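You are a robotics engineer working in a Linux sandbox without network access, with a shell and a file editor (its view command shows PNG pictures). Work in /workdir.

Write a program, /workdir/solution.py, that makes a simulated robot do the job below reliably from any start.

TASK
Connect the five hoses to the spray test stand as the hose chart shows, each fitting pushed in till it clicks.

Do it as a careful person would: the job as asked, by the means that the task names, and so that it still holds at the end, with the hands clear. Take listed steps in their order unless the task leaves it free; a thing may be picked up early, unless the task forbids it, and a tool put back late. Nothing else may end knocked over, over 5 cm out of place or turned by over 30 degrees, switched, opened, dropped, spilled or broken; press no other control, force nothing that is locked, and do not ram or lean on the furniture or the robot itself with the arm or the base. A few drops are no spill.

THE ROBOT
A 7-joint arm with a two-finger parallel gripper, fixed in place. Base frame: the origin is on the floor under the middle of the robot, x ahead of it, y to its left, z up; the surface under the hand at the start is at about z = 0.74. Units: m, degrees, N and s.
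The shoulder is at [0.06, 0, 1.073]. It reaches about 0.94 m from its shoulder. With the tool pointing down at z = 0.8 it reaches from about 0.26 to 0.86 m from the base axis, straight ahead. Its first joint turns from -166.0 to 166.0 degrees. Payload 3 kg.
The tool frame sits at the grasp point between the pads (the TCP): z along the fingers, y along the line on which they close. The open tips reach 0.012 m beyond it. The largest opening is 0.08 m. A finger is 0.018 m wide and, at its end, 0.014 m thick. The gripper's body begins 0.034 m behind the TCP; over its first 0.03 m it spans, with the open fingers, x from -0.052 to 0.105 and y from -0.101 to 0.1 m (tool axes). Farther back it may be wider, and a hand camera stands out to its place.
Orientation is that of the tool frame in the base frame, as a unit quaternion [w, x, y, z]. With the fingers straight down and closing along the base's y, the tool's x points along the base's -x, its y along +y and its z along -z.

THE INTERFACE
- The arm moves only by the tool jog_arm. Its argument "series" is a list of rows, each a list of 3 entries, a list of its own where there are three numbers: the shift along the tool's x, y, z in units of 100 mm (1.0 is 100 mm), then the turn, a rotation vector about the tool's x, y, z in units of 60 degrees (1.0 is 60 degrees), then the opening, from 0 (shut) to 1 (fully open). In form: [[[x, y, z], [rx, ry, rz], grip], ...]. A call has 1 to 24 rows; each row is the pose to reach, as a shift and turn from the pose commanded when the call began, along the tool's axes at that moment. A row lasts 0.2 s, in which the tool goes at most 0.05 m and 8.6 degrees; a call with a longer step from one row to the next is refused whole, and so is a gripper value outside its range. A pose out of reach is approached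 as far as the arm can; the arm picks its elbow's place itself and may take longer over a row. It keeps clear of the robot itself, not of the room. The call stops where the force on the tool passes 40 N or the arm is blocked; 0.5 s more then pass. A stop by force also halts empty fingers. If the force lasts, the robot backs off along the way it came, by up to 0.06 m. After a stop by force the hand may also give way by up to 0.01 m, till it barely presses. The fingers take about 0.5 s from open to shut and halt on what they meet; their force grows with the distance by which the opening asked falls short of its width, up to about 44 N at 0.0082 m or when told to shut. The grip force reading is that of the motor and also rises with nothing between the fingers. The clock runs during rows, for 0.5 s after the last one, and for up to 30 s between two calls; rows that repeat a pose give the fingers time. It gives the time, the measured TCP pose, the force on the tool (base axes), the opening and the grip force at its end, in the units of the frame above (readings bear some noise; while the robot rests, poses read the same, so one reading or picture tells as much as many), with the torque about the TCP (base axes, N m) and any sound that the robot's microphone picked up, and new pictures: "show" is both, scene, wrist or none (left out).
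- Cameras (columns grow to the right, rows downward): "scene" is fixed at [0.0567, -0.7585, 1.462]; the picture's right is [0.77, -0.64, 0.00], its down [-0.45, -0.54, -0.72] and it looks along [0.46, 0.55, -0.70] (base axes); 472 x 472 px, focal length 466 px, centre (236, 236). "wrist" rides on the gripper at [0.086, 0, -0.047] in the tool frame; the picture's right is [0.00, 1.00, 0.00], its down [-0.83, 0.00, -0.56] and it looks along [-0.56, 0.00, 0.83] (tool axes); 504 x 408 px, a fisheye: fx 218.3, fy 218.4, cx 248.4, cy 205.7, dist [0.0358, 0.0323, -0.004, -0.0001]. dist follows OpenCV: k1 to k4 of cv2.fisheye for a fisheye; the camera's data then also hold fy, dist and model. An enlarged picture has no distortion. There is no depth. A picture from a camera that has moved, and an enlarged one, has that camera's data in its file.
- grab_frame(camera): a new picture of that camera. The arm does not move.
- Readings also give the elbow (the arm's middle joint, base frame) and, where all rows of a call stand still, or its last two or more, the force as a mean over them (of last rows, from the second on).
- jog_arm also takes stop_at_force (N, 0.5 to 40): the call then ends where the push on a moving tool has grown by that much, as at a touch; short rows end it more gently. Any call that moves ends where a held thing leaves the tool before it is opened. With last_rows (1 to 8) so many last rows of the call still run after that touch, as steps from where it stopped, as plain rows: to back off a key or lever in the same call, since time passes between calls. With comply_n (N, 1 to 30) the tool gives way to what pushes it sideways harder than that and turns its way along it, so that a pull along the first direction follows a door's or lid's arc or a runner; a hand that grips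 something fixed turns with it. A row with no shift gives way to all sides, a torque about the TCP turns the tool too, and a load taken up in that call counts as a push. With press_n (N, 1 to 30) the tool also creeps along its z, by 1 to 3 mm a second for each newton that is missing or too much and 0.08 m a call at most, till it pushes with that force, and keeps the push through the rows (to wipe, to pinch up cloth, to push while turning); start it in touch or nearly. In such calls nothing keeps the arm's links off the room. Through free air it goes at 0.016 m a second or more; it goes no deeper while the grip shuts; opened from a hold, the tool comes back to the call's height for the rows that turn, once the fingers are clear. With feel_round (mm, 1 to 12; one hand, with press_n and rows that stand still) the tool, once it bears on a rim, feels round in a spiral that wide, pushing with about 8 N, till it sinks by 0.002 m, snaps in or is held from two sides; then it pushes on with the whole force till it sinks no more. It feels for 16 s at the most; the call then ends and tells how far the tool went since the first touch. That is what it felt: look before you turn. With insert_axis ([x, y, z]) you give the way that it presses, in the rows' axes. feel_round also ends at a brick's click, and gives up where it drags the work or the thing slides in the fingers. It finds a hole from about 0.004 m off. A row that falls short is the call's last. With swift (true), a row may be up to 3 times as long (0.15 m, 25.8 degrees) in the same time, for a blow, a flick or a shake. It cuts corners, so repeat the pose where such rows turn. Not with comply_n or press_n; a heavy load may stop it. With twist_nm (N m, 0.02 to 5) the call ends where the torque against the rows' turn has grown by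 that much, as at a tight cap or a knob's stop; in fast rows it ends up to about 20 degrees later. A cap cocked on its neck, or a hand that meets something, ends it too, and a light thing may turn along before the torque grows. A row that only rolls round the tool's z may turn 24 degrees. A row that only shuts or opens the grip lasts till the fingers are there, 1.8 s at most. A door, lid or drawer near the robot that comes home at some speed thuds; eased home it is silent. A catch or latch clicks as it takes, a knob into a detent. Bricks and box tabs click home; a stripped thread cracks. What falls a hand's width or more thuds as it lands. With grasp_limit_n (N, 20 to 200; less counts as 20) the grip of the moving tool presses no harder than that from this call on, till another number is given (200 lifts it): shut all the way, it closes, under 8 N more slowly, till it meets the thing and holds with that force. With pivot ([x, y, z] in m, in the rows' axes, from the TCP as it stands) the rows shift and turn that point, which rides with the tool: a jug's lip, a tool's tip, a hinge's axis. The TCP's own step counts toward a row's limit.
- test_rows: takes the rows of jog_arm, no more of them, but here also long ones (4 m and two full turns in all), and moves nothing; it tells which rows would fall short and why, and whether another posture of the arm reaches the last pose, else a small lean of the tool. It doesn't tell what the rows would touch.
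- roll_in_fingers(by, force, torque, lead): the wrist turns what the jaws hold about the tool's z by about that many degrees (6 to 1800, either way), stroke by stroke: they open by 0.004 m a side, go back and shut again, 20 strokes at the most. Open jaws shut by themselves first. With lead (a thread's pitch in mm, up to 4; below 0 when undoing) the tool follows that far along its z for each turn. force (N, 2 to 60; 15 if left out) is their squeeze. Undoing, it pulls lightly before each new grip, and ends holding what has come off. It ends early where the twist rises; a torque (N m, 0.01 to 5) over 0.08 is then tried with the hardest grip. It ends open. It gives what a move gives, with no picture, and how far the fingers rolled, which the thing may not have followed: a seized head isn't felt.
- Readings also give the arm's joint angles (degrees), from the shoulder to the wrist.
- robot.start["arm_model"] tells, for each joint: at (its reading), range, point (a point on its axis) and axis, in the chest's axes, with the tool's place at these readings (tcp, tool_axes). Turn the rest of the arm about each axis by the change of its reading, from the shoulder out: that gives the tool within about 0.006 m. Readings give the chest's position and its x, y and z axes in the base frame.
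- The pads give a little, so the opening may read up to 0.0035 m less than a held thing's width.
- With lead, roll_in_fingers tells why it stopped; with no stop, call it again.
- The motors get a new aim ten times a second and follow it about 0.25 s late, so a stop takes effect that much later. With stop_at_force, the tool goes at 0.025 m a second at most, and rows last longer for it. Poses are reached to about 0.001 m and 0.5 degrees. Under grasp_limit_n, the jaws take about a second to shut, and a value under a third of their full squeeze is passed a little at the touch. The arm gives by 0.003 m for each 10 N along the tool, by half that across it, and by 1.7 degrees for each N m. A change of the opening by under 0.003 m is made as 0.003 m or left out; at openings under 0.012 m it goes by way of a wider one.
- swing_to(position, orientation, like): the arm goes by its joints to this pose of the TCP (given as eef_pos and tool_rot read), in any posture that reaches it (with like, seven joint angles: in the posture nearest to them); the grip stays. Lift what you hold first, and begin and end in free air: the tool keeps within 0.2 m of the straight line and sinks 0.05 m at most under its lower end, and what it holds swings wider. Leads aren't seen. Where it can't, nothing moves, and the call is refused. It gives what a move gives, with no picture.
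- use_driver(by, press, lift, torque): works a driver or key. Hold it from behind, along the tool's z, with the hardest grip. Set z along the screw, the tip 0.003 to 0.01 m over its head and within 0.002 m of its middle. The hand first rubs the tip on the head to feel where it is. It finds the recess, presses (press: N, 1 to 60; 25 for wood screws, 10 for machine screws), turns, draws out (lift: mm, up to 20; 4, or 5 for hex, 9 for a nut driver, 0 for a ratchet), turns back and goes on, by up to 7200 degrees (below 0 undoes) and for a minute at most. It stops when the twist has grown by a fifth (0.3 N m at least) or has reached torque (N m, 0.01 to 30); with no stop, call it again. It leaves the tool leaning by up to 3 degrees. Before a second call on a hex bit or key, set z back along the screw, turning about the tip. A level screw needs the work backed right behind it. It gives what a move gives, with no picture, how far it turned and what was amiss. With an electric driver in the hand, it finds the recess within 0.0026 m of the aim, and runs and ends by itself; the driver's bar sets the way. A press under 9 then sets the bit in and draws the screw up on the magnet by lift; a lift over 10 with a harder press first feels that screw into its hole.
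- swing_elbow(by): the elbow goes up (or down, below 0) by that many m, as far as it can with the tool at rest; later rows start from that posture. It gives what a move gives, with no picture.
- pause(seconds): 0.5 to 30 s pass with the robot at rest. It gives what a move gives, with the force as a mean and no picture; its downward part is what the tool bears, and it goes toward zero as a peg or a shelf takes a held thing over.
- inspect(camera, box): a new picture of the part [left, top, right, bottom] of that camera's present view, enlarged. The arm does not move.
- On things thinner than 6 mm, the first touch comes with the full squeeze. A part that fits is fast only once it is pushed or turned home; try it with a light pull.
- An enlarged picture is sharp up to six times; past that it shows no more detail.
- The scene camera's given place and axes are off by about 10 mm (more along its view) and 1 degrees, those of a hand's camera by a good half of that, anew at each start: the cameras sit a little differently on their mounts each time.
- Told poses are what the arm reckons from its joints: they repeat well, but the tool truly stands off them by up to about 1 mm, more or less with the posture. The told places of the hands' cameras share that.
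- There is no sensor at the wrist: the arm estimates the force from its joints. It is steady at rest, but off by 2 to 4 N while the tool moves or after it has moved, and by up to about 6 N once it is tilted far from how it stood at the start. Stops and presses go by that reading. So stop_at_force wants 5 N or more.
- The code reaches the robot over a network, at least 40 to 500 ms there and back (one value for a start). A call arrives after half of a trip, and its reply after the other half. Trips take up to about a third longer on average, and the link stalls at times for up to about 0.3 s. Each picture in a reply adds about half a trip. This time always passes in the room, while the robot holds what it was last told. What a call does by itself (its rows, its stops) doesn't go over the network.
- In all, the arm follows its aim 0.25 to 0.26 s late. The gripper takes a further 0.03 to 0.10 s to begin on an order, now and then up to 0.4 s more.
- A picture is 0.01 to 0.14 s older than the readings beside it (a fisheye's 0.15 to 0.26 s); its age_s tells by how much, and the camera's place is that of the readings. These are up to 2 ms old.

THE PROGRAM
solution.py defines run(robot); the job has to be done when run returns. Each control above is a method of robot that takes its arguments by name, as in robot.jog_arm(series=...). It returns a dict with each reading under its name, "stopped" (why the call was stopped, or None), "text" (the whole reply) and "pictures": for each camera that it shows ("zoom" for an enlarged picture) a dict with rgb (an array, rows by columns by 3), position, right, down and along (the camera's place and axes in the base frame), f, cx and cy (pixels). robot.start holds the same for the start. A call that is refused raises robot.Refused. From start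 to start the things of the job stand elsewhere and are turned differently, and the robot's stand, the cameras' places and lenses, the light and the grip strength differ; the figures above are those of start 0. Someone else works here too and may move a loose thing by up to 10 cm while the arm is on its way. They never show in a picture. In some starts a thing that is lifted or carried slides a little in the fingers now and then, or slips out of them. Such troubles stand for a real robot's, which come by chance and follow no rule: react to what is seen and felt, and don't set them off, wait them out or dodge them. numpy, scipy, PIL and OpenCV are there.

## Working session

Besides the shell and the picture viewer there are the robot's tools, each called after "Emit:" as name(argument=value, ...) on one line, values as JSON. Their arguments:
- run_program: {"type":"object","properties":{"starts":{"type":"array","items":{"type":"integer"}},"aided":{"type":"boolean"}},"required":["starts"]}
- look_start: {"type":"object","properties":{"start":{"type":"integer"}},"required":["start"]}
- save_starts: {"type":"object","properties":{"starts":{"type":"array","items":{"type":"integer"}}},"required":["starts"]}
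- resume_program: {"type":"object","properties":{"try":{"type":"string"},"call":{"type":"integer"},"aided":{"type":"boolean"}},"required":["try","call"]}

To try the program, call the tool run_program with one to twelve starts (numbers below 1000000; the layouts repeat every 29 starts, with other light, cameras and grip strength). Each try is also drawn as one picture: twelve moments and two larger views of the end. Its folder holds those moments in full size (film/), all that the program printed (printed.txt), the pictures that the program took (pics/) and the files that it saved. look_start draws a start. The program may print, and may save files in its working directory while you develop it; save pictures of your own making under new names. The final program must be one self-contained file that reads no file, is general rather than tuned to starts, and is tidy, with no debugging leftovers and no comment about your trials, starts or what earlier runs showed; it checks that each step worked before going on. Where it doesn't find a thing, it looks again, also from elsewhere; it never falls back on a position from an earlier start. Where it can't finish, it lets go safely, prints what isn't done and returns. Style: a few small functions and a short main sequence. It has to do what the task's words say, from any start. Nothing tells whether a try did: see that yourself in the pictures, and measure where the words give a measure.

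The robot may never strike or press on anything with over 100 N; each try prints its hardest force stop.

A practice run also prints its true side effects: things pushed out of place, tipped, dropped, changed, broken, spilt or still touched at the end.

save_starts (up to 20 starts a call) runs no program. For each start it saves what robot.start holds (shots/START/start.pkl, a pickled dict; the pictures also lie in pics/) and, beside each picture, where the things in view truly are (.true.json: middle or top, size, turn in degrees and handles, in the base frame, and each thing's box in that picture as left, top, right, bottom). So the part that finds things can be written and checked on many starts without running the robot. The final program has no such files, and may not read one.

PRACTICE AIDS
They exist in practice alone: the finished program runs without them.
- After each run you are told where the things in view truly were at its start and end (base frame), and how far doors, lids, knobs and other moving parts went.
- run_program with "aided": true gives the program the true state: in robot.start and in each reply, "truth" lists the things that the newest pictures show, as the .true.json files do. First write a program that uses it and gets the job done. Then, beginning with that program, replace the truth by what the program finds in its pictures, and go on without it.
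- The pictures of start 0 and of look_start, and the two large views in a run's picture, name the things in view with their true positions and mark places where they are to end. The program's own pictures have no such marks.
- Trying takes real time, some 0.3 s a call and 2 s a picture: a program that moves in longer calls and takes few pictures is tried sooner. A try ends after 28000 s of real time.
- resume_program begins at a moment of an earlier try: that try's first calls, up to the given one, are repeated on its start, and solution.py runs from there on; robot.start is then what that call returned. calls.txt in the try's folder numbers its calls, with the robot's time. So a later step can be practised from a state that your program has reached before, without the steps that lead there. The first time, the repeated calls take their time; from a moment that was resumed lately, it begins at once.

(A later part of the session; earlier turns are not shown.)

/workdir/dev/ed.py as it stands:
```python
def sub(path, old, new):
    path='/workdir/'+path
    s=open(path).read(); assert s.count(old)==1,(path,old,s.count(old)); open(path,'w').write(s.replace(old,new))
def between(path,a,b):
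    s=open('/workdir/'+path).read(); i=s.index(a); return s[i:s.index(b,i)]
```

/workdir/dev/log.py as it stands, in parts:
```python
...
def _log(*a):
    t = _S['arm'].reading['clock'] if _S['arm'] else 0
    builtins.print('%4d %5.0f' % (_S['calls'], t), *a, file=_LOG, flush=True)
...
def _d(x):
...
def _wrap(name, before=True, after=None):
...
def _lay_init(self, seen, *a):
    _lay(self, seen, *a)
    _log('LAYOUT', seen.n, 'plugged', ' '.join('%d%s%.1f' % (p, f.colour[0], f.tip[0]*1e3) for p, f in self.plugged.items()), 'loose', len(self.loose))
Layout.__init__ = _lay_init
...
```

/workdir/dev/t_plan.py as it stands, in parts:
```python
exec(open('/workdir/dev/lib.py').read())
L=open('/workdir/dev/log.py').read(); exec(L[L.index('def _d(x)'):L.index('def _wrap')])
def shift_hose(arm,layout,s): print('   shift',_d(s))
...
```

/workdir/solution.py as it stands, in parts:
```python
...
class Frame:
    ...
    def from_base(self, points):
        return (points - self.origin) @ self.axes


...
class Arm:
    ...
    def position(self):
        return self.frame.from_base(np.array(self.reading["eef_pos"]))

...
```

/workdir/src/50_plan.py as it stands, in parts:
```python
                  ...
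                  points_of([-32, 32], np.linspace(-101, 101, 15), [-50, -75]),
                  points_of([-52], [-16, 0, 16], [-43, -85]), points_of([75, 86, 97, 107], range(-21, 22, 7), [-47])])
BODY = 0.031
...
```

```bash
cd /workdir && sed -i 's/\[-43, -85\]/[-46, -85]/' src/50_plan.py && cat >> dev/log.py <<'EOF'
def _truth(r, a, hold):
    if 'truth' in a.robot.start and a.position[2] > 0.12:
        t = a.robot.grab_frame(camera='scene')['truth']
        t = t['things'] if isinstance(t, dict) else t
        _log('     hang', _d(a.pose), 'w%.1f' % (a.width*1e3), [((a.frame.from_base(np.array(x['centre']))*1e3).round().astype(int).tolist(), x.get('tilt')) for x in t if x['name'] == hold.fitting.colour + ' hose fitting'])
_wrap('check_hold', False, _truth)
EOF
python - <<'EOF'
exec(open('/workdir/dev/ed.py').read())
sub('dev/log.py',"'loose', len(self.loose))","'loose', ' '.join('%s(%d,%d,%d)' % (f.colour[0] if f.fit else '?', f.tip[0]*1e3, f.tip[1]*1e3, f.heading) for f in self.loose))")
EOF
cat src/*.py dev/log.py > solution.py
```

```text
(no output)
```

Emit:
run_program(starts=[16,29], aided=true)

```text
start 16: the program ran to its end; ended at 2393 s after 1305 calls; force stops 0; side effects: sp yellow1 hose a on the floor; sp yellow1 hose b on the floor; picture: runs/020_start16/film.png
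truly, at the start (base frame, m): green hose middle [0.491, -0.093, 0.744]; green hose fitting middle [0.517, 0.035, 0.748], turned -158.0 degrees; green hose fitting middle [0.466, -0.221, 0.748], turned -159.0 degrees; blue hose middle [0.532, -0.405, 0.743]; blue hose fitting middle [0.535, -0.194, 0.748], turned -171.0 degrees; blue hose fitting middle [0.53, -0.615, 0.748], turned -172.0 degrees; red hose middle [0.487, -0.496, 0.743]; red hose fitting middle [0.478, -0.326, 0.748], turned -163.0 degrees; red hose fitting middle [0.495, -0.667, 0.748], turned -161.0 degrees; yellow hose middle [0.507, -0.3, 0.743]; yellow hose fitting middle [0.508, -0.064, 0.748], turned -175.0 degrees; yellow hose fitting middle [0.507, -0.535, 0.748], turned -174.0 degrees; yellow hose middle [0.397, -0.289, 0.743]; yellow hose fitting middle [0.449, -0.059, 0.748], turned 173.0 degrees; yellow hose fitting middle [0.346, -0.519, 0.748], turned 173.0 degrees
truly, at the end (base frame, m): green hose middle [0.481, -0.124, 0.757]; green hose fitting middle [0.444, -0.004, 0.748], turned 6.0 degrees; green hose fitting middle [0.57, -0.2, 0.776], turned -92.0 degrees; blue hose middle [0.476, -0.376, 0.765]; blue hose fitting middle [0.57, -0.5, 0.776], turned 90.0 degrees; blue hose fitting middle [0.57, -0.25, 0.777], turned 90.0 degrees; red hose middle [0.49, -0.458, 0.765]; red hose fitting middle [0.57, -0.55, 0.776], turned -90.0 degrees; red hose fitting middle [0.57, -0.37, 0.776], turned -90.0 degrees; yellow hose middle [0.46, -0.535, 0.757]; yellow hose fitting middle [0.57, -0.42, 0.776], turned 90.0 degrees; yellow hose fitting middle [0.57, -0.65, 0.776], turned 90.0 degrees

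start 29: the program ran to its end; ended at 2224 s after 1234 calls; force stops 0; side effects: sp yellow2 hose a on the floor; sp yellow2 hose b on the floor; picture: runs/020_start29/film.png
truly, at the start (base frame, m): green hose middle [0.536, -0.166, 0.744]; green hose fitting middle [0.548, -0.036, 0.748], turned -130.0 degrees; green hose fitting middle [0.523, -0.296, 0.748], turned -170.0 degrees; blue hose middle [0.481, -0.276, 0.743]; blue hose fitting middle [0.504, -0.067, 0.748], turned -179.0 degrees; blue hose fitting middle [0.459, -0.485, 0.748], turned -177.0 degrees; red hose middle [0.506, -0.309, 0.743]; red hose fitting middle [0.527, -0.14, 0.748], turned -9.0 degrees; red hose fitting middle [0.494, -0.479, 0.748], turned -176.0 degrees; yellow hose middle [0.38, -0.226, 0.745]; yellow hose fitting middle [0.414, 0.005, 0.748], turned 176.0 degrees; yellow hose fitting middle [0.304, -0.444, 0.748], turned -118.0 degrees; yellow hose middle [0.328, -0.301, 0.743]; yellow hose fitting middle [0.283, -0.07, 0.748], turned -163.0 degrees; yellow hose fitting middle [0.357, -0.532, 0.748], turned -161.0 degrees
truly, at the end (base frame, m): green hose middle [0.482, -0.023, 0.756]; green hose fitting middle [0.57, -0.099, 0.776], turned -92.0 degrees; green hose fitting middle [0.444, 0.097, 0.748], turned 9.0 degrees; blue hose middle [0.478, -0.275, 0.764]; blue hose fitting middle [0.57, -0.4, 0.776], turned -90.0 degrees; blue hose fitting middle [0.57, -0.15, 0.776], turned -92.0 degrees; red hose middle [0.489, -0.361, 0.768]; red hose fitting middle [0.57, -0.27, 0.776], turned -90.0 degrees; red hose fitting middle [0.57, -0.45, 0.776], turned -90.0 degrees; yellow hose middle [0.458, -0.434, 0.756]; yellow hose fitting middle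 [0.57, -0.55, 0.776], turned 89.0 degrees; yellow hose fitting middle [0.57, -0.32, 0.776], turned 90.0 degrees; yellow hose middle [0.134, -0.636, 0.004]; yellow hose fitting middle [0.084, -0.406, 0.008], turned 16.0 degrees
```

```bash
cd /workdir; head -70 runs/020_start16/log.txt | cut -c1-250
```

```text
  29    47      jog_arm P(-269.7,-339.7,12.9|0,0,0) F [1. 2. 2.] w0.0 row 16: changed by as much as was asked; the comma 
  29    47 table 0.7405 seen 0.7396
  29    47 survey [ 0.5806 -0.0204  0.7405] -0.10 [-0.0043  0.0052  0.0068  0.0026 -0.0131 -0.002 ]
  36    54 LAYOUT 2 plugged  loose g(-117,-222,-100) g(-59,75,79) b(-51,-616,-91) b(-43,-153,88) r(-103,-284,94) r(-82,-668,-85) y(-71,-23,88) y(-126,-18,79) y(-240,-519,-106) y(-74,-536,-91)
  36    54 shift_hose yellow(-126,-18,h79,f0.88) s31 t0 k0 c0.05 -> P(-305.0,-594.0,13.0|-90,0,0)
  48    78      hang P(-160.8,-195.6,444.9|79,0,0) w14.6 [([-73, -44, 8], 90), ([-73, -515, 8], 90), ([-159, -187, 439], 90), ([-183, -300, 22], 0)]
  59   100 LAYOUT 4 plugged  loose g(-116,-222,-100) g(-58,75,79) b(-42,-153,88) b(-50,-617,-91) r(-102,-285,94) r(-82,-668,-85) y(-244,-237,12) y(-70,-23,88) y(-73,-536,-91) y(-302,-629,-70)
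  59   100 shift_hose green(-116,-222,h-100,f0.92) s31 t0 k0 c0.05 -> P(-43.0,310.0,13.0|0,0,0)
  69   122      hang P(-105.5,-154.1,203.3|-100,0,0) w14.6 [([-74, 7, 20], 31), ([-107, -164, 198], 90)]
  80   141 LAYOUT 6 plugged  loose g(-250,160,-126) g(-9,311,8) b(-43,-153,88) b(-51,-616,-91) r(-103,-284,94) r(-82,-668,-85) y(-244,-237,12) y(-71,-23,88) y(-73,-536,-91) y(-302,-629,-69)
  80   141 shift_hose red(-103,-284,h94,f0.92) s60 t0 k0 c0.13 -> P(8.0,130.0,13.0|0,0,0)
  92   166      hang P(-98.7,-407.5,262.3|90,0,0) w4.8 [([-102, -368, 256], 88), ([-88, -576, 21], 28)]
 103   185 LAYOUT 8 plugged  loose g(-251,161,-128) g(-9,311,8) b(-43,-153,88) b(-51,-616,-91) r(-263,-18,-130) r(69,126,-1) y(-70,-23,88) y(-244,-237,12) y(-73,-536,-91) y(-302,-629,-69)
 103   185 rake_out yellow(-73,-536,h-91,f0.82) s60 t0 k0 P(-55.6,-478.5,15.7|0,25,0) P(-115.0,-478.5,15.7|0,25,0)
 118   211 LAYOUT 10 plugged  loose g(-251,159,-126) g(-9,312,8) b(-43,-153,88) b(-51,-616,-91) r(-263,-18,-130) r(69,130,4) y(-245,-237,12) y(-71,-26,88) y(-125,-535,-94) y(-302,-629,-69)
 118   211 shift_hose yellow(-125,-535,h-94,f0.84) s31 t0 k0 c0.08 -> P(-245.0,-694.0,13.0|-90,0,0)
 129   234      hang P(-112.8,-352.3,443.8|-94,0,0) w14.6 [([-103, -246, 23], 1), ([-114, -362, 438], 90), ([-312, -610, 8], 90), ([-267, -242, 8], 90)]
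 140   253 LAYOUT 12 plugged  loose g(-250,160,-127) g(-8,311,7) b(-43,-153,87) b(-51,-616,-91) r(-263,-17,-130) r(69,126,-1) y(-140,-260,38) y(-244,-237,11) y(-246,-724,-91) y(-302,-629,-69)
 140   253 shift_hose yellow(-246,-724,h-91,f0.84) s31 t0 k0 c0.09 -> P(-245.0,-669.0,13.0|-90,0,0)
 150   276      hang P(-240.5,-543.0,444.8|-91,0,0) w14.6 [([-222, -420, 23], 8), ([-241, -552, 440], 94), ([-312, -610, 8], 90), ([-267, -242, 8], 90)]
 161   295 LAYOUT 14 plugged  loose g(-251,160,-127) g(-9,312,8) b(-43,-153,88) b(-51,-616,-91) r(-263,-18,-130) r(69,126,-1) y(-245,-234,13) y(-193,-376,-10) y(-235,-703,-61) y(-303,-629,-66)
 161   295 shift_hose yellow(-193,-376,h-10,f0.89) s31 t0 k0 c0.09 -> P(-245.0,-544.0,13.0|-90,0,0)
 172   318      hang P(-373.9,-348.6,444.1|-8,0,0) w14.6 [([-365, -350, 439], 90), ([-470, -354, 14], 7), ([-315, -610, 8], 90), ([-268, -238, 8], 90)]
 183   338 LAYOUT 16 plugged  loose g(-250,160,-125) g(-9,311,8) b(-43,-153,88) b(-51,-616,-91) r(-264,-18,-130) r(69,130,4) y(-240,-576,-112) y(-351,-253,-154) y(-304,-626,-63) y(-249,-233,-5)
 183   338 shift_hose yellow(-240,-576,h-112,f0.86) s31 t0 k0 c0.09 -> P(-265.0,-719.0,13.0|-90,0,0)
 195   363      hang P(-168.6,-408.5,443.8|-112,0,0) w14.6 [([-173, -418, 439], 92), ([-77, -371, 25], 13), ([-315, -608, 8], 90), ([-270, -229, 8], 90)]
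 206   381 LAYOUT 18 plugged  loose g(-251,161,-128) g(-9,311,8) b(-43,-153,88) b(-51,-616,-91) r(-264,-18,-130) r(69,130,4) y(-250,-221,21) y(-264,-294,42) y(-266,-755,-81) y(-309,-629,-81)
 206   381 rake_out blue(-43,-153,h88,f0.92) s60 t0 k0 P(-29.5,-213.1,14.4|0,10,0) P(-115.0,-213.1,14.4|0,10,0)
 212   395      jog_arm P(-30.2,-213.4,15.3|0,9,0) F [1. 2. 2.] w0.0 row 7: changed by as much as was asked; the comman 
 223   410 LAYOUT 20 plugged  loose g(-251,159,-126) g(-9,311,7) b(-128,-153,94) b(-47,-607,-84) r(-263,-18,-130) r(70,130,4) y(-265,-293,43) y(-249,-221,21) y(-267,-756,-83) y(-309,-629,-82)
 223   410 shift_hose blue(-128,-153,h94,f0.92) s31 t0 k0 c0.11 -> P(117.0,250.0,13.0|0,0,0)
 234   434      hang P(-116.7,-305.3,386.4|94,0,0) w14.6 [([-117, -296, 381], 90), ([-95, -445, 23], 10)]
 245   455 LAYOUT 22 plugged  loose g(-255,162,-129) ?(-6,329,18) b(-221,169,-106) b(153,242,-18) r(-264,-16,-130) r(69,126,-1) y(-265,-293,43) y(-249,-221,21) y(-266,-755,-81) y(-309,-630,-82)
 245   455 shift_hose yellow(-309,-630,h-82,f0.69) s209 t0 k0 c0.45 -> P(-245.0,-390.0,13.0|-90,0,0)
 255   476      hang P(-355.4,-377.7,239.7|-97,0,0) w4.8 [([-341, -596, 14], 56), ([-343, -299, 116], 15), ([-315, -608, 8], 90), ([-271, -229, 8], 90)]
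 260   488      jog_arm P(-245.1,-390.2,170.5|-90,0,0) F [1. 2. 0.] w39.8 None thud, thud
 265   492 LAYOUT 24 plugged  loose g(-254,162,-129) ?(-6,326,15) b(-221,169,-106) b(153,243,-17) r(-263,-16,-130) r(70,130,4) y(-276,-219,28) y(-310,-612,-54) y(-368,-456,-1) ?(-884,-460,-178)
 265   492 plug yellow(-276,-219,h28,f0.87) 9 (10, -8)
 275   514      hang P(-439.6,-306.8,442.4|28,9,0) w14.6 [([-339, -203, -732], 90), ([-352, -513, -732], 90), ([-506, -337, 8], 2), ([-430, -301, 435], 90)]
 299   556      home True 18.5 [ 0.  -3.3] 6 7 6 10 12 13 14 15 16 18 19 20 20 21 19 24 1 [-1. -7. -4.] j6 53
 307   566 LAYOUT 26 plugged 9y12.0 loose g(-255,162,-130) ?(-6,328,16) b(-221,169,-106) b(153,242,-18) r(-264,-16,-130) r(69,130,4) y(-204,-232,101)
 307   566 plug yellow(-204,-232,h101,f0.90) 6 (0, 0)
 331   613      home True 13.1 [0. 0.] 6 6 8 12 13 16 17 21 17 18 4 [-4. -1. -1.] j6 38
 339   622 LAYOUT 28 plugged 6y12.5 9y12.0 loose g(-203,177,-16) ?(-495,269,163) b(-221,169,-106) b(152,242,-17) r(-264,-16,-130) r(69,130,4)
 339   622 shift_hose red(69,130,h4,f0.84) s60 t0 k0 c0.14 -> P(-3.1,194.4,13.0|15,0,0)
 349   643      hang P(-51.8,130.1,262.2|0,0,0) w4.8 [([-16, 132, 256], 90), ([-205, 65, 20], 33)]
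 359   659 LAYOUT 30 plugged 6y13.0 9y12.0 loose g(-255,162,-130) ?(-6,329,17) b(-221,169,-106) b(153,242,-18) r(-269,18,-136) r(54,205,13)
 359   659 shift_hose red(54,205,h13,f0.83) s60 t0 k15 c0.15 -> P(8.0,130.0,13.0|0,0,0)
 369   680      hang P(-55.6,164.0,261.5|31,0,0) w4.8 [([-26, 184, 255], 88), ([-203, 66, 20], 31)]
 379   696 LAYOUT 32 plugged 6y12.0 9y12.0 loose g(-255,162,-130) ?(-6,328,16) b(-221,169,-106) b(152,242,-18) r(-291,29,-144) r(65,126,-1)
 379   696 shift_hose red(-291,29,h-144,f0.88) s79 t0 k0 c0.17 -> P(-22.4,189.2,13.0|15,0,0)
 391   722      hang P(-180.1,102.8,238.8|-151,0,0) w4.8 [([-19, 144, 19], 38), ([-234, 77, 216], 74)]
 402   744 LAYOUT 34 plugged 6y13.0 9y12.0 loose g(-255,162,-130) ?(-7,328,17) b(-221,169,-106) b(153,242,-17) r(-149,-31,-81) r(59,210,11)
 402   744 plug red(-149,-31,h-81,f0.92) 8 (0, 0)
 414   768      hang P(-164.8,77.5,295.5|-83,0,0) w14.6 [([-164, 68, 290], 90), ([-119, 205, 21], 26)]
 432   801      home True 11.9 [ 0.2 -1. ] 5 7 9 11 13 16 17 17 17 17 5 [-5. -2. -3.] j6 50
 440   810 LAYOUT 36 plugged 6y12.0 8r12.0 9y12.0 loose g(-256,162,-130) ?(-6,328,17) b(-221,169,-106) b(153,242,-18) r(-157,-255,88)
 440   810 plug red(-157,-255,h88,f0.93) 5 (0, 0)
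 466   856      home True 12.7 [-0.6  0. ] 7 8 10 12 15 17 20 18 17 18 5 [-6.  1. -1.] j6 33
 474   865 LAYOUT 38 plugged 5r13.0 6y13.0 8r12.0 9y12.0 loose g(-255,162,-129) ?(-6,330,18) b(-221,169,-106) b(153,242,-18)
 474   865 shift_hose blue(153,242,h-18,f0.86) s60 t0 k15 c0.15 -> P(88.0,130.0,13.0|0,0,0)
 486   889      hang P(-8.0,272.3,352.7|-2,0,0) w4.8 [([28, 271, 345], 83), ([-153, 235, 21], 25)]
 497   907 LAYOUT 40 plugged 5r12.5 6y12.0 8r12.0 9y12.0 loose g(-256,162,-130) g(-9,321,13) b(-181,241,88) b(147,138,24)
 497   907 shift_hose blue(147,138,h24,f0.87) s60 t0 k0 c0.14 -> P(88.0,250.0,13.0|0,0,0)
 507   929      hang P(-8.2,89.9,353.4|17,0,0) w4.8 [([25, 98, 346], 84), ([-123, 120, 20], 30)]
 518   948 LAYOUT 42 plugged 5r13.0 6y13.0 8r12.5 9y12.5 loose g(-256,162,-130) g(-9,321,13) b(-193,98,-106) b(148,242,-25)
 518   948 shift_hose blue(-193,98,h-106,f0.89) s31 t0F k0 c0.13 -> P(117.0,190.0,13.0|180,0,0)
 521   956 PRINT Setback: the fitting is no longer where it was
 526   961 LAYOUT 44 plugged 5r12.5 6y12.5 8r12.0 9y12.0 loose g(-256,163,-129) g(-9,321,13) b(-200,101,-108) b(150,248,-22)
 526   961 shift_hose blue(-200,101,h-108,f0.89) s60 t0F k0 c0.17 -> P(74.2,175.1,13.0|195,0,0)
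```

```bash
cd /workdir && grep -v "jog_arm" runs/020_start29/log.txt | head -64 | cut -c1-250
```

```text
  29    46 table 0.7398 seen 0.7393
  29    46 survey [0.5788 0.0808 0.7398] 0.09 [-0.0038 -0.0045  0.0095 -0.0002  0.007   0.0157]
  36    52 LAYOUT 2 plugged  loose g(-59,-396,-95) g(-30,-94,84) b(-73,-124,81) b(-122,-585,-96) r(-49,-198,80) r(-86,-579,-91) y(-161,-54,79) y(-300,-128,100) y(-284,-542,-115) y(-222,-634,-91)
  36    52 shift_hose yellow(-161,-54,h79,f0.89) s31 t0 k0 c0.08 -> P(-305.0,-719.0,13.0|-90,0,0)
  46    74      hang P(-193.4,-233.9,445.2|80,0,0) w14.5 [([-192, -224, 440], 93), ([-257, -350, 22], 12), ([-296, -150, 8], 90), ([-223, -612, 8], 90)]
  57    97 LAYOUT 4 plugged  loose g(-59,-396,-95) g(-30,-93,85) b(-73,-124,81) b(-123,-585,-96) r(-49,-197,81) r(-86,-579,-92) y(-300,-128,100) y(-222,-632,-91) y(-324,-742,-113) y(-282,-335,140)
  57    97 shift_hose blue(-123,-585,h-96,f0.92) s60 t0 k0 c0.09 -> P(88.0,310.0,13.0|0,0,0)
  68   120      hang P(-104.6,-421.7,352.9|-96,0,0) w4.6 [([-88, -256, 22], 22), ([-108, -460, 346], 87)]
  79   142 LAYOUT 6 plugged  loose g(-30,-94,84) g(-59,-395,-96) b(146,305,-8) b(-249,195,-121) r(-49,-198,81) r(-85,-579,-92) y(-300,-128,99) y(-222,-632,-91) y(-324,-745,-111) y(-282,-335,141)
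  79   142 shift_hose red(-85,-579,h-92,f0.92) s60 t-10 k-30 c0.23 -> P(8.0,130.0,14.4|0,-10,0)
  89   164      hang P(-52.0,-468.5,260.9|-122,-9,0) w4.8 [([-46, -299, 20], 35), ([-70, -502, 255], 92)]
 100   184 LAYOUT 8 plugged  loose g(-54,-396,-93) g(-29,-93,84) b(-249,195,-121) b(146,306,-7) r(-235,-38,-114) r(65,130,-1) y(-300,-128,100) y(-222,-633,-91) y(-325,-745,-111) y(-278,-329,131)
 100   184 rake_out green(-54,-396,h-93,f0.94) s60 t0 k0 P(-35.5,-337.3,15.7|0,25,0) P(-115.0,-337.3,15.7|0,25,0)
 117   212 LAYOUT 10 plugged  loose g(-29,-112,64) g(-134,-395,-98) b(-249,195,-121) b(146,307,-7) r(-235,-38,-113) r(65,130,-1) y(-300,-128,100) y(-324,-742,-112) y(-222,-634,-91) y(-282,-335,141)
 117   212 shift_hose green(-134,-395,h-98,f0.93) s31 t0 k0 c0.10 -> P(-52.4,201.2,13.0|15,0,0)
 129   234      hang P(-123.5,-328.8,203.6|-99,0,0) w14.5 [([-72, -175, 20], 32), ([-125, -339, 198], 91)]
 140   253 LAYOUT 12 plugged  loose g(-239,15,-123) g(-23,214,22) b(146,306,-8) b(-249,196,-121) r(-237,-37,-114) r(65,130,-1) y(-300,-128,100) y(-222,-632,-91) y(-324,-744,-111) y(-276,-328,127)
 140   253 plug yellow(-300,-128,h100,f0.88) 9 (26, 0)
 151   278      hang P(-267.2,-309.0,439.3|100,25,0) w14.5 [([-313, -728, 8], 90), ([-246, -323, 8], 90), ([-269, -297, 432], 90), ([-247, -446, 22], 11)]
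 154   292 PRINT Setback: a pose is out of reach
 164   305 LAYOUT 14 plugged  loose g(-239,15,-123) g(-23,214,22) b(146,306,-8) b(-250,196,-123) r(-238,-37,-114) r(65,130,-1) y(-306,-303,174) y(-323,-746,-125) y(-80,-661,-99) y(-258,-306,133)
 164   305 shift_hose yellow(-306,-303,h174,f0.88) s31 t0F k0 c0.08 -> P(-305.0,-594.0,13.0|90,0,0)
 176   330      hang P(-121.9,-316.3,444.0|-3,0,0) w14.5 [([-311, -730, 8], 90), ([-243, -321, 8], 90), ([-58, -287, 25], 10), ([-132, -317, 441], 77)]
 187   352 LAYOUT 16 plugged  loose g(-239,15,-123) g(-23,214,22) b(146,305,-9) b(-249,195,-121) r(-237,-37,-114) r(65,130,-1) y(-257,-305,132) y(-299,-626,-96) y(-322,-746,-125) ?(-416,-165,141)
 187   352 plug yellow(-322,-746,h-125,f0.82) 9 (12, 0)
 197   374      hang P(-218.5,-596.5,442.1|-124,11,0) w14.5 [([-226, -606, 435], 90), ([-173, -502, 22], 10), ([-403, -179, 1], 95), ([-288, -607, 8], 91)]
 216   410      home True 12.6 [-0.   0.4] 4 6 7 9 10 13 16 18 19 22 19 18 22 3 [-3. -6. -4.] j6 36
 224   418 LAYOUT 18 plugged 9y13.5 loose g(-239,15,-123) g(-24,214,22) b(146,306,-8) b(-249,196,-121) r(-237,-36,-114) r(65,130,-1) y(-148,-208,88) y(-287,-627,-100) ?(-412,-160,133)
 224   418 plug yellow(-148,-208,h88,f0.90) 6 (0, 0)
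 249   465      home True 12.4 [-0.3 -0.4] 5 8 11 12 15 17 16 15 17 6 [-6. -0. -5.] j6 31
 257   473 LAYOUT 20 plugged 6y12.0 9y12.5 loose g(-239,14,-123) g(-24,214,22) b(146,305,-8) b(-249,195,-121) r(-238,-36,-115) r(65,130,-1)
 257   473 shift_hose red(65,130,h-1,f0.85) s60 t0 k15 c0.18 -> P(8.0,250.0,13.0|0,0,0)
 268   496      hang P(-53.0,115.6,261.6|14,0,0) w4.6 [([-196, 28, 20], 32), ([-16, 127, 254], 86)]
 278   511 LAYOUT 22 plugged 6y12.0 9y12.5 loose g(-239,15,-121) g(-24,215,23) b(-249,195,-121) b(146,305,-8) r(-226,72,-111) r(65,249,-1)
 278   511 shift_hose red(65,249,h-1,f0.83) s60 t0 k15 c0.18 -> P(8.0,150.0,13.0|0,0,0)
 290   534      hang P(-52.3,235.6,262.1|15,0,0) w4.5 [([-191, 142, 20], 32), ([-15, 247, 255], 86)]
 300   549 LAYOUT 24 plugged 6y12.0 9y12.5 loose g(-239,15,-121) g(-24,215,23) b(-249,195,-121) b(146,306,-8) r(-313,110,-168) r(66,149,-1)
 300   549 shift_hose red(-313,110,h-168,f0.86) s60 t0 k-15 c0.19 -> P(8.0,250.0,13.0|0,0,0)
 311   573      hang P(-192.7,118.0,261.6|176,0,0) w4.5 [([-230, 118, 254], 86), ([-21, 133, 21], 30)]
 322   595 LAYOUT 26 plugged 6y12.0 9y12.5 loose g(-239,15,-121) g(-24,215,23) b(146,305,-8) b(-249,195,-121) r(-147,90,-80) r(67,245,-18)
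 322   595 shift_hose red(67,245,h-18,f0.84) s60 t0 k15 c0.17 -> P(8.0,130.0,13.0|0,0,0)
 334   619      hang P(-51.6,268.6,262.2|-3,0,0) w4.8 [([-11, 268, 256], 89), ([-135, 164, 19], 39)]
 344   635 LAYOUT 28 plugged 6y12.0 9y12.5 loose g(-240,16,-121) g(-24,217,24) b(-281,216,-145) b(146,305,-10) r(-313,130,-175) r(68,126,-6)
 344   635 shift_hose red(68,126,h-6,f0.85) s60 t0 k15 c0.21 -> P(8.0,270.0,13.0|0,0,0)
 355   657      hang P(-49.9,116.4,262.0|12,0,0) w4.6 [([-13, 122, 253], 82), ([-219, 109, 21], 29)]
 365   673 LAYOUT 30 plugged 6y12.0 9y12.5 loose g(-240,16,-121) g(-24,217,24) b(-281,216,-145) b(145,305,-10) r(-260,119,-129) r(64,266,-5)
 365   673 shift_hose red(-260,119,h-129,f0.86) s60 t0 k-15 c0.19 -> P(8.0,130.0,13.0|0,0,0)
 377   698      hang P(-169.4,200.9,262.0|-145,0,0) w4.6 [([-29, 267, 22], 22), ([-203, 177, 252], 79)]
 388   719 LAYOUT 32 plugged 6y12.0 9y12.5 loose g(-241,16,-122) g(-26,219,24) b(-281,216,-145) b(146,305,-10) r(51,154,58) r(-89,187,49)
 388   719 plug red(51,154,h58,f0.88) 8 (0, 0)
 400   742      hang P(-5.4,61.4,294.6|57,0,0) w14.5 [([-111, 1, 21], 24), ([0, 69, 290], 90)]
 416   773      home True 12.6 [-0.  -1.1] 6 6 8 10 13 16 19 18 19 19 4 [-4. -5. -5.] j6 38
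 424   782 LAYOUT 34 plugged 6y12.0 8r12.0 9y12.0 loose g(-241,16,-121) g(-26,220,26) b(-281,216,-145) b(146,305,-10) r(-155,-246,87)
 424   782 plug red(-155,-246,h87,f0.93) 5 (0, 0)
 449   826      home True 12.6 [-0.5 -0.3] 5 4 7 9 10 12 15 13 14 2 [-3. -3. -1.] j6 27
 457   835 LAYOUT 36 plugged 5r12.0 6y12.0 8r12.5 9y12.5 loose g(-241,16,-121) g(-26,220,26) b(-281,216,-145) b(146,305,-10)
 457   835 shift_hose blue(146,305,h-10,f0.85) s60 t0 k15 c0.17 -> P(88.0,130.0,13.0|0,0,0)
 469   861      hang P(-17.1,307.4,352.6|4,0,0) w4.5 [([-177, 267, 21], 27), ([22, 310, 346], 87)]
 480   878 LAYOUT 38 plugged 5r12.5 6y12.0 8r13.0 9y13.0 loose g(-241,16,-121) g(-26,219,26) b(-206,268,96) b(146,136,13)
 480   878 plug blue(-206,268,h96,f0.88) 7 (0, 0)
 492   902      hang P(-183.9,113.2,385.4|98,0,0) w14.5 [([-186, 123, 380], 90), ([-103, 36, 21], 27)]
 508   935      home True 12.8 [ 0.2 -1.3] 6 6 8 12 13 15 18 15 15 16 3 [-4. -4. -1.] j6 36
 516   944 LAYOUT 40 plugged 5r12.0 6y12.0 7b12.0 8r12.0 9y12.5 loose g(-241,16,-121) g(-26,220,26) b(-170,-127,88)
 516   944 plug blue(-170,-127,h88,f0.92) 3 (10, 0)
```

```bash
cd /workdir; wc -l src/*.py dev/*.py; cat src/00_head.py src/10_geom.py src/20_arm.py
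```

```text
   49 src/00_head.py
   83 src/10_geom.py
  149 src/20_arm.py
   90 src/30_stand.py
  230 src/40_map.py
  208 src/50_plan.py
   77 src/55_survey.py
  184 src/60_act.py
  105 src/70_main.py
   52 dev/base.py
   15 dev/e1.py
   27 dev/e2.py
   15 dev/e3.py
   34 dev/e4.py
   15 dev/e5.py
   23 dev/e6.py
   19 dev/e7.py
    8 dev/e8.py
    5 dev/ed.py
   22 dev/geo1.py
   73 dev/geo2.py
   23 dev/geo3.py
   17 dev/lib.py
   65 dev/log.py
   11 dev/mont.py
   10 dev/peek.py
   17 dev/show.py
   17 dev/t_all.py
   31 dev/t_col.py
   10 dev/t_edge.py
   13 dev/t_fit.py
   12 dev/t_map.py
   12 dev/t_near.py
   13 dev/t_plan.py
   13 dev/t_stand.py
   18 dev/t_table.py
   20 dev/t_tr.py
   10 dev/x1.py
    9 dev/x2.py
 1804 total
"""Connect the five hoses of the spray test stand.

Lengths are in m and angles in degrees. Once the stand is found, all places are given in its
frame: the origin lies on the table under the leftmost port, x points into the ports, y to the
left and z up. A heading is a direction in that frame; 0 points into the ports.
"""
import itertools
from collections import namedtuple
from dataclasses import dataclass, replace

import cv2
import numpy as np
from scipy import ndimage, optimize
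from scipy.spatial.transform import Rotation

# The stand: its ports from left to right, and its parts as (x0, x1, y0, y1, top, colour).
PORT_NAMES = ["LEFT IN", "TANK OUT", "FILTER IN", "FILTER OUT", "METER L", "METER IN", "METER R",
              "PUMP IN", "PUMP OUT", "RIGHT IN"]
PORT_HEIGHT = 0.036
PORTS = np.array([[0, -y / 1000, PORT_HEIGHT] for y in (0, 90, 180, 230, 300, 350, 400, 480, 530, 630)])
WOOD, STEEL, WHITE, BLACK = (150, 110, 65), (115, 115, 115), (205, 200, 185), (35, 35, 35)
PARTS = [(0.004, 0.125, -0.700, 0.070, 0.012, STEEL),
         (0.008, 0.050, -0.021, 0.021, 0.068, BLACK),
         (0.008, 0.100, -0.136, -0.044, 0.132, WHITE),
         (0.037, 0.071, -0.107, -0.073, 0.142, BLACK),
         (0.008, 0.050, -0.251, -0.159, 0.068, STEEL),
         (0.065, 0.101, -0.223, -0.187, 0.108, (35, 65, 160)),
         (0.008, 0.050, -0.421, -0.279, 0.068, BLACK),
         (0.008, 0.050, -0.551, -0.459, 0.068, STEEL),
         (0.050, 0.110, -0.526, -0.484, 0.062, BLACK),
         (0.008, 0.050, -0.651, -0.609, 0.068, BLACK)]
LABELS = [(0.014, 0.032, -y - w, -y + w, 0.0685, WHITE)
          for y, w in ((0, 0.016), (0.205, 0.03), (0.35, 0.03), (0.505, 0.03), (0.63, 0.016))]
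TABLE_GUESS, TABLE_FRONT, TABLE_LEFT = 0.74, -0.358, 0.385

# The arm in the base frame, and the hand in the tool's axes.
SHOULDER, ARM_STIFFNESS = np.array([0.06, 0.0, 1.073]), 3000
FULL_OPENING, FITTING_OPENING = 0.08, 0.024
TIP_GAP, CLEAR_HEIGHT = 0.001, 0.17
CAMERA = np.array([0.086, 0.0, -0.047])
CAMERA_AXES = np.array([[0.0, 1.0, 0.0], [-0.827, 0.0, -0.562], [-0.562, 0.0, 0.827]]).T

# The hoses. A tint is a colour's (red / green, green / blue) in logarithms, taken against the table's wood.
CHART = [("yellow", 6, 9), ("red", 5, 8), ("blue", 3, 7), ("green", 1, 2), ("yellow", 0, 4)]
HOSE_LENGTH = {"green": 0.216, "blue": 0.376, "red": 0.296, "yellow": 0.427}
TINTS = {"green": (-1.0, 0.31), "blue": (-0.65, -0.9), "red": (0.83, -0.22), "yellow": (0.0, 0.93),
         "grey": (-0.2, -0.33), "wood": (0.0, 0.0)}
LAYER = {name: index for index, name in enumerate(TINTS)}
HOSE_RADIUS, FITTING_RADIUS, FITTING_LENGTH, NIPPLE = 0.003, 0.0075, 0.045, 0.013


# ---------------------------------------------------------------- geometry and cameras

def turn(axis, degrees):
    """The matrix, or the matrices, of turns about the x, y or z axis."""
    i, j = {"x": (1, 2), "y": (2, 0), "z": (0, 1)}[axis]
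    matrix = np.tile(np.eye(3), (*np.shape(degrees), 1, 1))
    matrix[..., i, i] = matrix[..., j, j] = np.cos(np.radians(degrees))
    matrix[..., j, i] = np.sin(np.radians(degrees))
    matrix[..., i, j] = -matrix[..., j, i]
    return matrix


def direction(heading):
    return turn("z", heading)[..., 0]


def length(vectors):
    return np.linalg.norm(vectors, axis=-1)


def heading_of(vector):
    return np.degrees(np.arctan2(vector[..., 1], vector[..., 0]))


def wrap(angle, low=-180.0):
    return (angle - low) % 360 + low


def up(height):
    return np.array([0.0, 0.0, height])


def grid(xs, ys, z):
    """Points of a level plane, with x along the rows and y along the columns."""
    return np.stack(np.broadcast_arrays(xs[:, None], ys[None, :], z), -1)


@dataclass
class Frame:
    origin: np.ndarray
    yaw: float

    def __post_init__(self):
        self.axes = turn("z", self.yaw)

    def to_base(self, points):
        return self.origin + points @ self.axes.T

    def from_base(self, points):
        return (points - self.origin) @ self.axes


BASE = Frame(np.zeros(3), 0.0)


class View:
    """A picture with its camera placed in a frame; mount is the camera's shift and turn on its mount."""

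    def __init__(self, picture, frame=BASE, mount=np.zeros(6)):
        self.picture, self.rgb = picture, picture["rgb"]
        axes = Rotation.from_matrix(np.array([picture[k] for k in ("right", "down", "along")]).T).as_matrix()
        self.position = frame.from_base(picture["position"] + axes @ mount[:3])
        self.axes = frame.axes.T @ axes @ Rotation.from_rotvec(mount[3:]).as_matrix()

    def project(self, points):
        local = (points - self.position) @ self.axes
        flat = local[..., :2] / np.maximum(local[..., 2:], 1e-4)
        if "dist" in self.picture:
            radius = np.maximum(np.linalg.norm(flat, axis=-1, keepdims=True), 1e-9)
            angle = np.arctan(radius)
            flat = flat / radius * angle * np.polyval([*self.picture["dist"][::-1], 1], angle ** 2)
        return flat * self.picture["f"] + (self.picture["cx"], self.picture["cy"])

    def shows(self, points, border=0):
        pixels = self.project(points)
        return ((pixels > border) & (pixels < np.array(self.rgb.shape[1::-1]) - border)).all(-1)

    def sample(self, points, image=None):
        """The colours at a two-dimensional array of points."""
        pixels = (self.project(points) - 0.5).astype(np.float32)
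        return cv2.remap(self.rgb if image is None else image, pixels[..., 0], pixels[..., 1], cv2.INTER_LINEAR)


# ---------------------------------------------------------------- the arm

class Trouble(Exception):
    """A step did not work out; the job goes on from a fresh look."""


@dataclass
class Pose:
    """The hand's place. Its camera is behind it along heading; it rolls about that line, and its
    fingers lean forward by tilt."""
    position: np.ndarray
    heading: float = 0.0
    tilt: float = 0.0
    roll: float = 0.0

    @property
    def axes(self):
        return turn("z", self.heading) @ turn("x", self.roll) @ turn("y", 180 - self.tilt)

    def shifted(self, by):
        return replace(self, position=self.position + by)

    def at_height(self, z):
        return self.shifted(up(z - self.position[2]))


def camera_at(position, heading, tilt):
    """The pose that puts the hand's camera at this position."""
    pose = Pose(np.array(position, float), heading, tilt)
    return pose.shifted(-pose.axes @ CAMERA)


class Arm:
    def __init__(self, robot):
        self.robot, self.reading = robot, robot.start
        self.frame, self.mount = BASE, np.zeros(6)
        self.opening = FULL_OPENING
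        self.wide_picture = robot.start["pictures"].get("wrist")

    @property
    def position(self):
        return self.frame.from_base(np.array(self.reading["eef_pos"]))

    @property
    def axes(self):
        return self.frame.axes.T @ Rotation.from_quat(self.reading["tool_rot"], scalar_first=True).as_matrix()

    @property
    def pose(self):
        heading, roll, pitch = Rotation.from_matrix(self.axes).as_euler("ZXY", degrees=True)
        return Pose(self.position, heading, wrap(180 - pitch), roll)

    @property
    def force(self):
        return np.array(self.reading.get("mean force", self.reading["force"])) @ self.frame.axes

    @property
    def width(self):
        return self.reading["width"]

    def bearing(self, position):
        """The heading from the robot's base toward a position."""
        return heading_of(position - self.frame.from_base(np.zeros(3)))

    def unwound(self, pose):
        """The pose's heading, counted the way round that the last joint can turn to it."""
        return wrap(pose.heading, self.bearing(pose.position) - 135)

    def reaches(self, pose):
        """Whether the wrist's distance from the shoulder and the last joint's angle allow this pose."""
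        along, *across = ((pose.position - self.frame.from_base(SHOULDER)) @ pose.axes)[::-1]
        span = np.hypot(along - 0.2104, np.hypot(*across) - 0.088)
        return 0.222 < span < 0.705 and abs(self.unwound(pose) - self.bearing(pose.position) - 45) < 155

    def within_reach(self, pose):
        """The pose itself, or else the nearest one farther from or nearer to the robot that the arm reaches."""
        shifts = sorted(np.arange(-0.1, 0.101, 0.01), key=abs)
        options = [pose.shifted(shift * direction(self.bearing(pose.position))) for shift in shifts]
        return next(filter(self.reaches, options), pose)

    def between(self, start, goal, step):
        """Poses along the straight way from start to goal, which is the last of them."""
        here, there = (np.r_[p.position, self.unwound(p), p.tilt, p.roll] for p in (start, goal))
        count = np.ceil(max(length((there - here)[:3]) / step, length((there - here)[3:]) / 7.5, 1))
        return [Pose(p[:3], *p[3:]) for p in np.linspace(here, there, int(count) + 1)[1:]]

    def jog(self, shifts, turns=None, **options):
        """One call of jog_arm, with shifts and turns (rotation vectors) in the tool's axes."""
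        turns = np.zeros((len(shifts), 3)) if turns is None else turns
        rows = [[(np.array(s) * 10).tolist(), (np.array(t) / 60).tolist(), self.opening / FULL_OPENING]
                for s, t in zip(shifts, turns)]
        self.reading = self.robot.jog_arm(series=rows, **options)
        if "out of reach" in self.reading["text"]:
            raise Trouble("a pose is out of reach")
        return self.reading["stopped"]

    def travel(self, *goals, step=0.04, **options):
        """Go by straight lines through these poses; tells why the move was stopped, or None."""
        poses = [pose for start, goal in zip((self.pose, *goals), goals) for pose in self.between(start, goal, step)]
        for first in range(0, len(poses), 24):
            position, axes, rows = self.position, self.axes, poses[first:first + 24]
            stopped = self.jog([(p.position - position) @ axes for p in rows],
                               [Rotation.from_matrix(axes.T @ p.axes).as_rotvec(degrees=True) for p in rows], **options)
            if stopped:
                return stopped

    def move(self, *goals, **options):
        stopped = self.travel(*goals, **options)
        if stopped:
            raise Trouble(stopped)

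    def settle(self, goal):
        """Take out what is left between the hand and a pose that it has just gone to."""
        for _ in range(2):
            if length(goal.position - self.position) > 0.0005:
                self.move(goal)

    def swing(self, goal):
        """Go by the joints to a pose in free air, ending with the elbow up."""
        place = self.frame.to_base(goal.position)
        shoulder = heading_of(place)
        like = [shoulder, 15, 0, 130, 0, 35, self.bearing(goal.position) - self.unwound(goal)]
        orientation = Rotation.from_matrix(self.frame.axes @ goal.axes).as_quat(scalar_first=True)
        try:
            self.reading = self.robot.swing_to(position=place.tolist(), orientation=orientation.tolist(), like=like)
        except self.robot.Refused as refusal:
            print("swing refused:", refusal)
            return self.move(goal)
        if self.reading["stopped"]:
            raise Trouble(self.reading["stopped"])

    def rest(self):
        self.jog(np.zeros((1, 3)))

    def grip(self, opening, **options):
        self.opening = opening
        self.jog(np.zeros((2, 3)), **options)

    def look(self, points):
        """An enlarged picture of the hand's camera that takes in these points."""
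        wide = dict(self.wide_picture, position=self.frame.to_base(self.position + self.axes @ CAMERA))
        wide.update(zip(("right", "down", "along"), (self.frame.axes @ self.axes @ CAMERA_AXES).T))
        pixels = View(wide, self.frame, self.mount).project(np.reshape(points, (-1, 3)))
        size = wide["rgb"].shape[1::-1]
        box = np.r_[np.clip(pixels.min(0), 0, np.subtract(size, 20)), np.clip(pixels.max(0), 20, size)]
        picture = self.robot.inspect(camera="wrist", box=[int(round(b)) for b in box])["pictures"]["zoom"]
        return View(picture, self.frame, self.mount)
```

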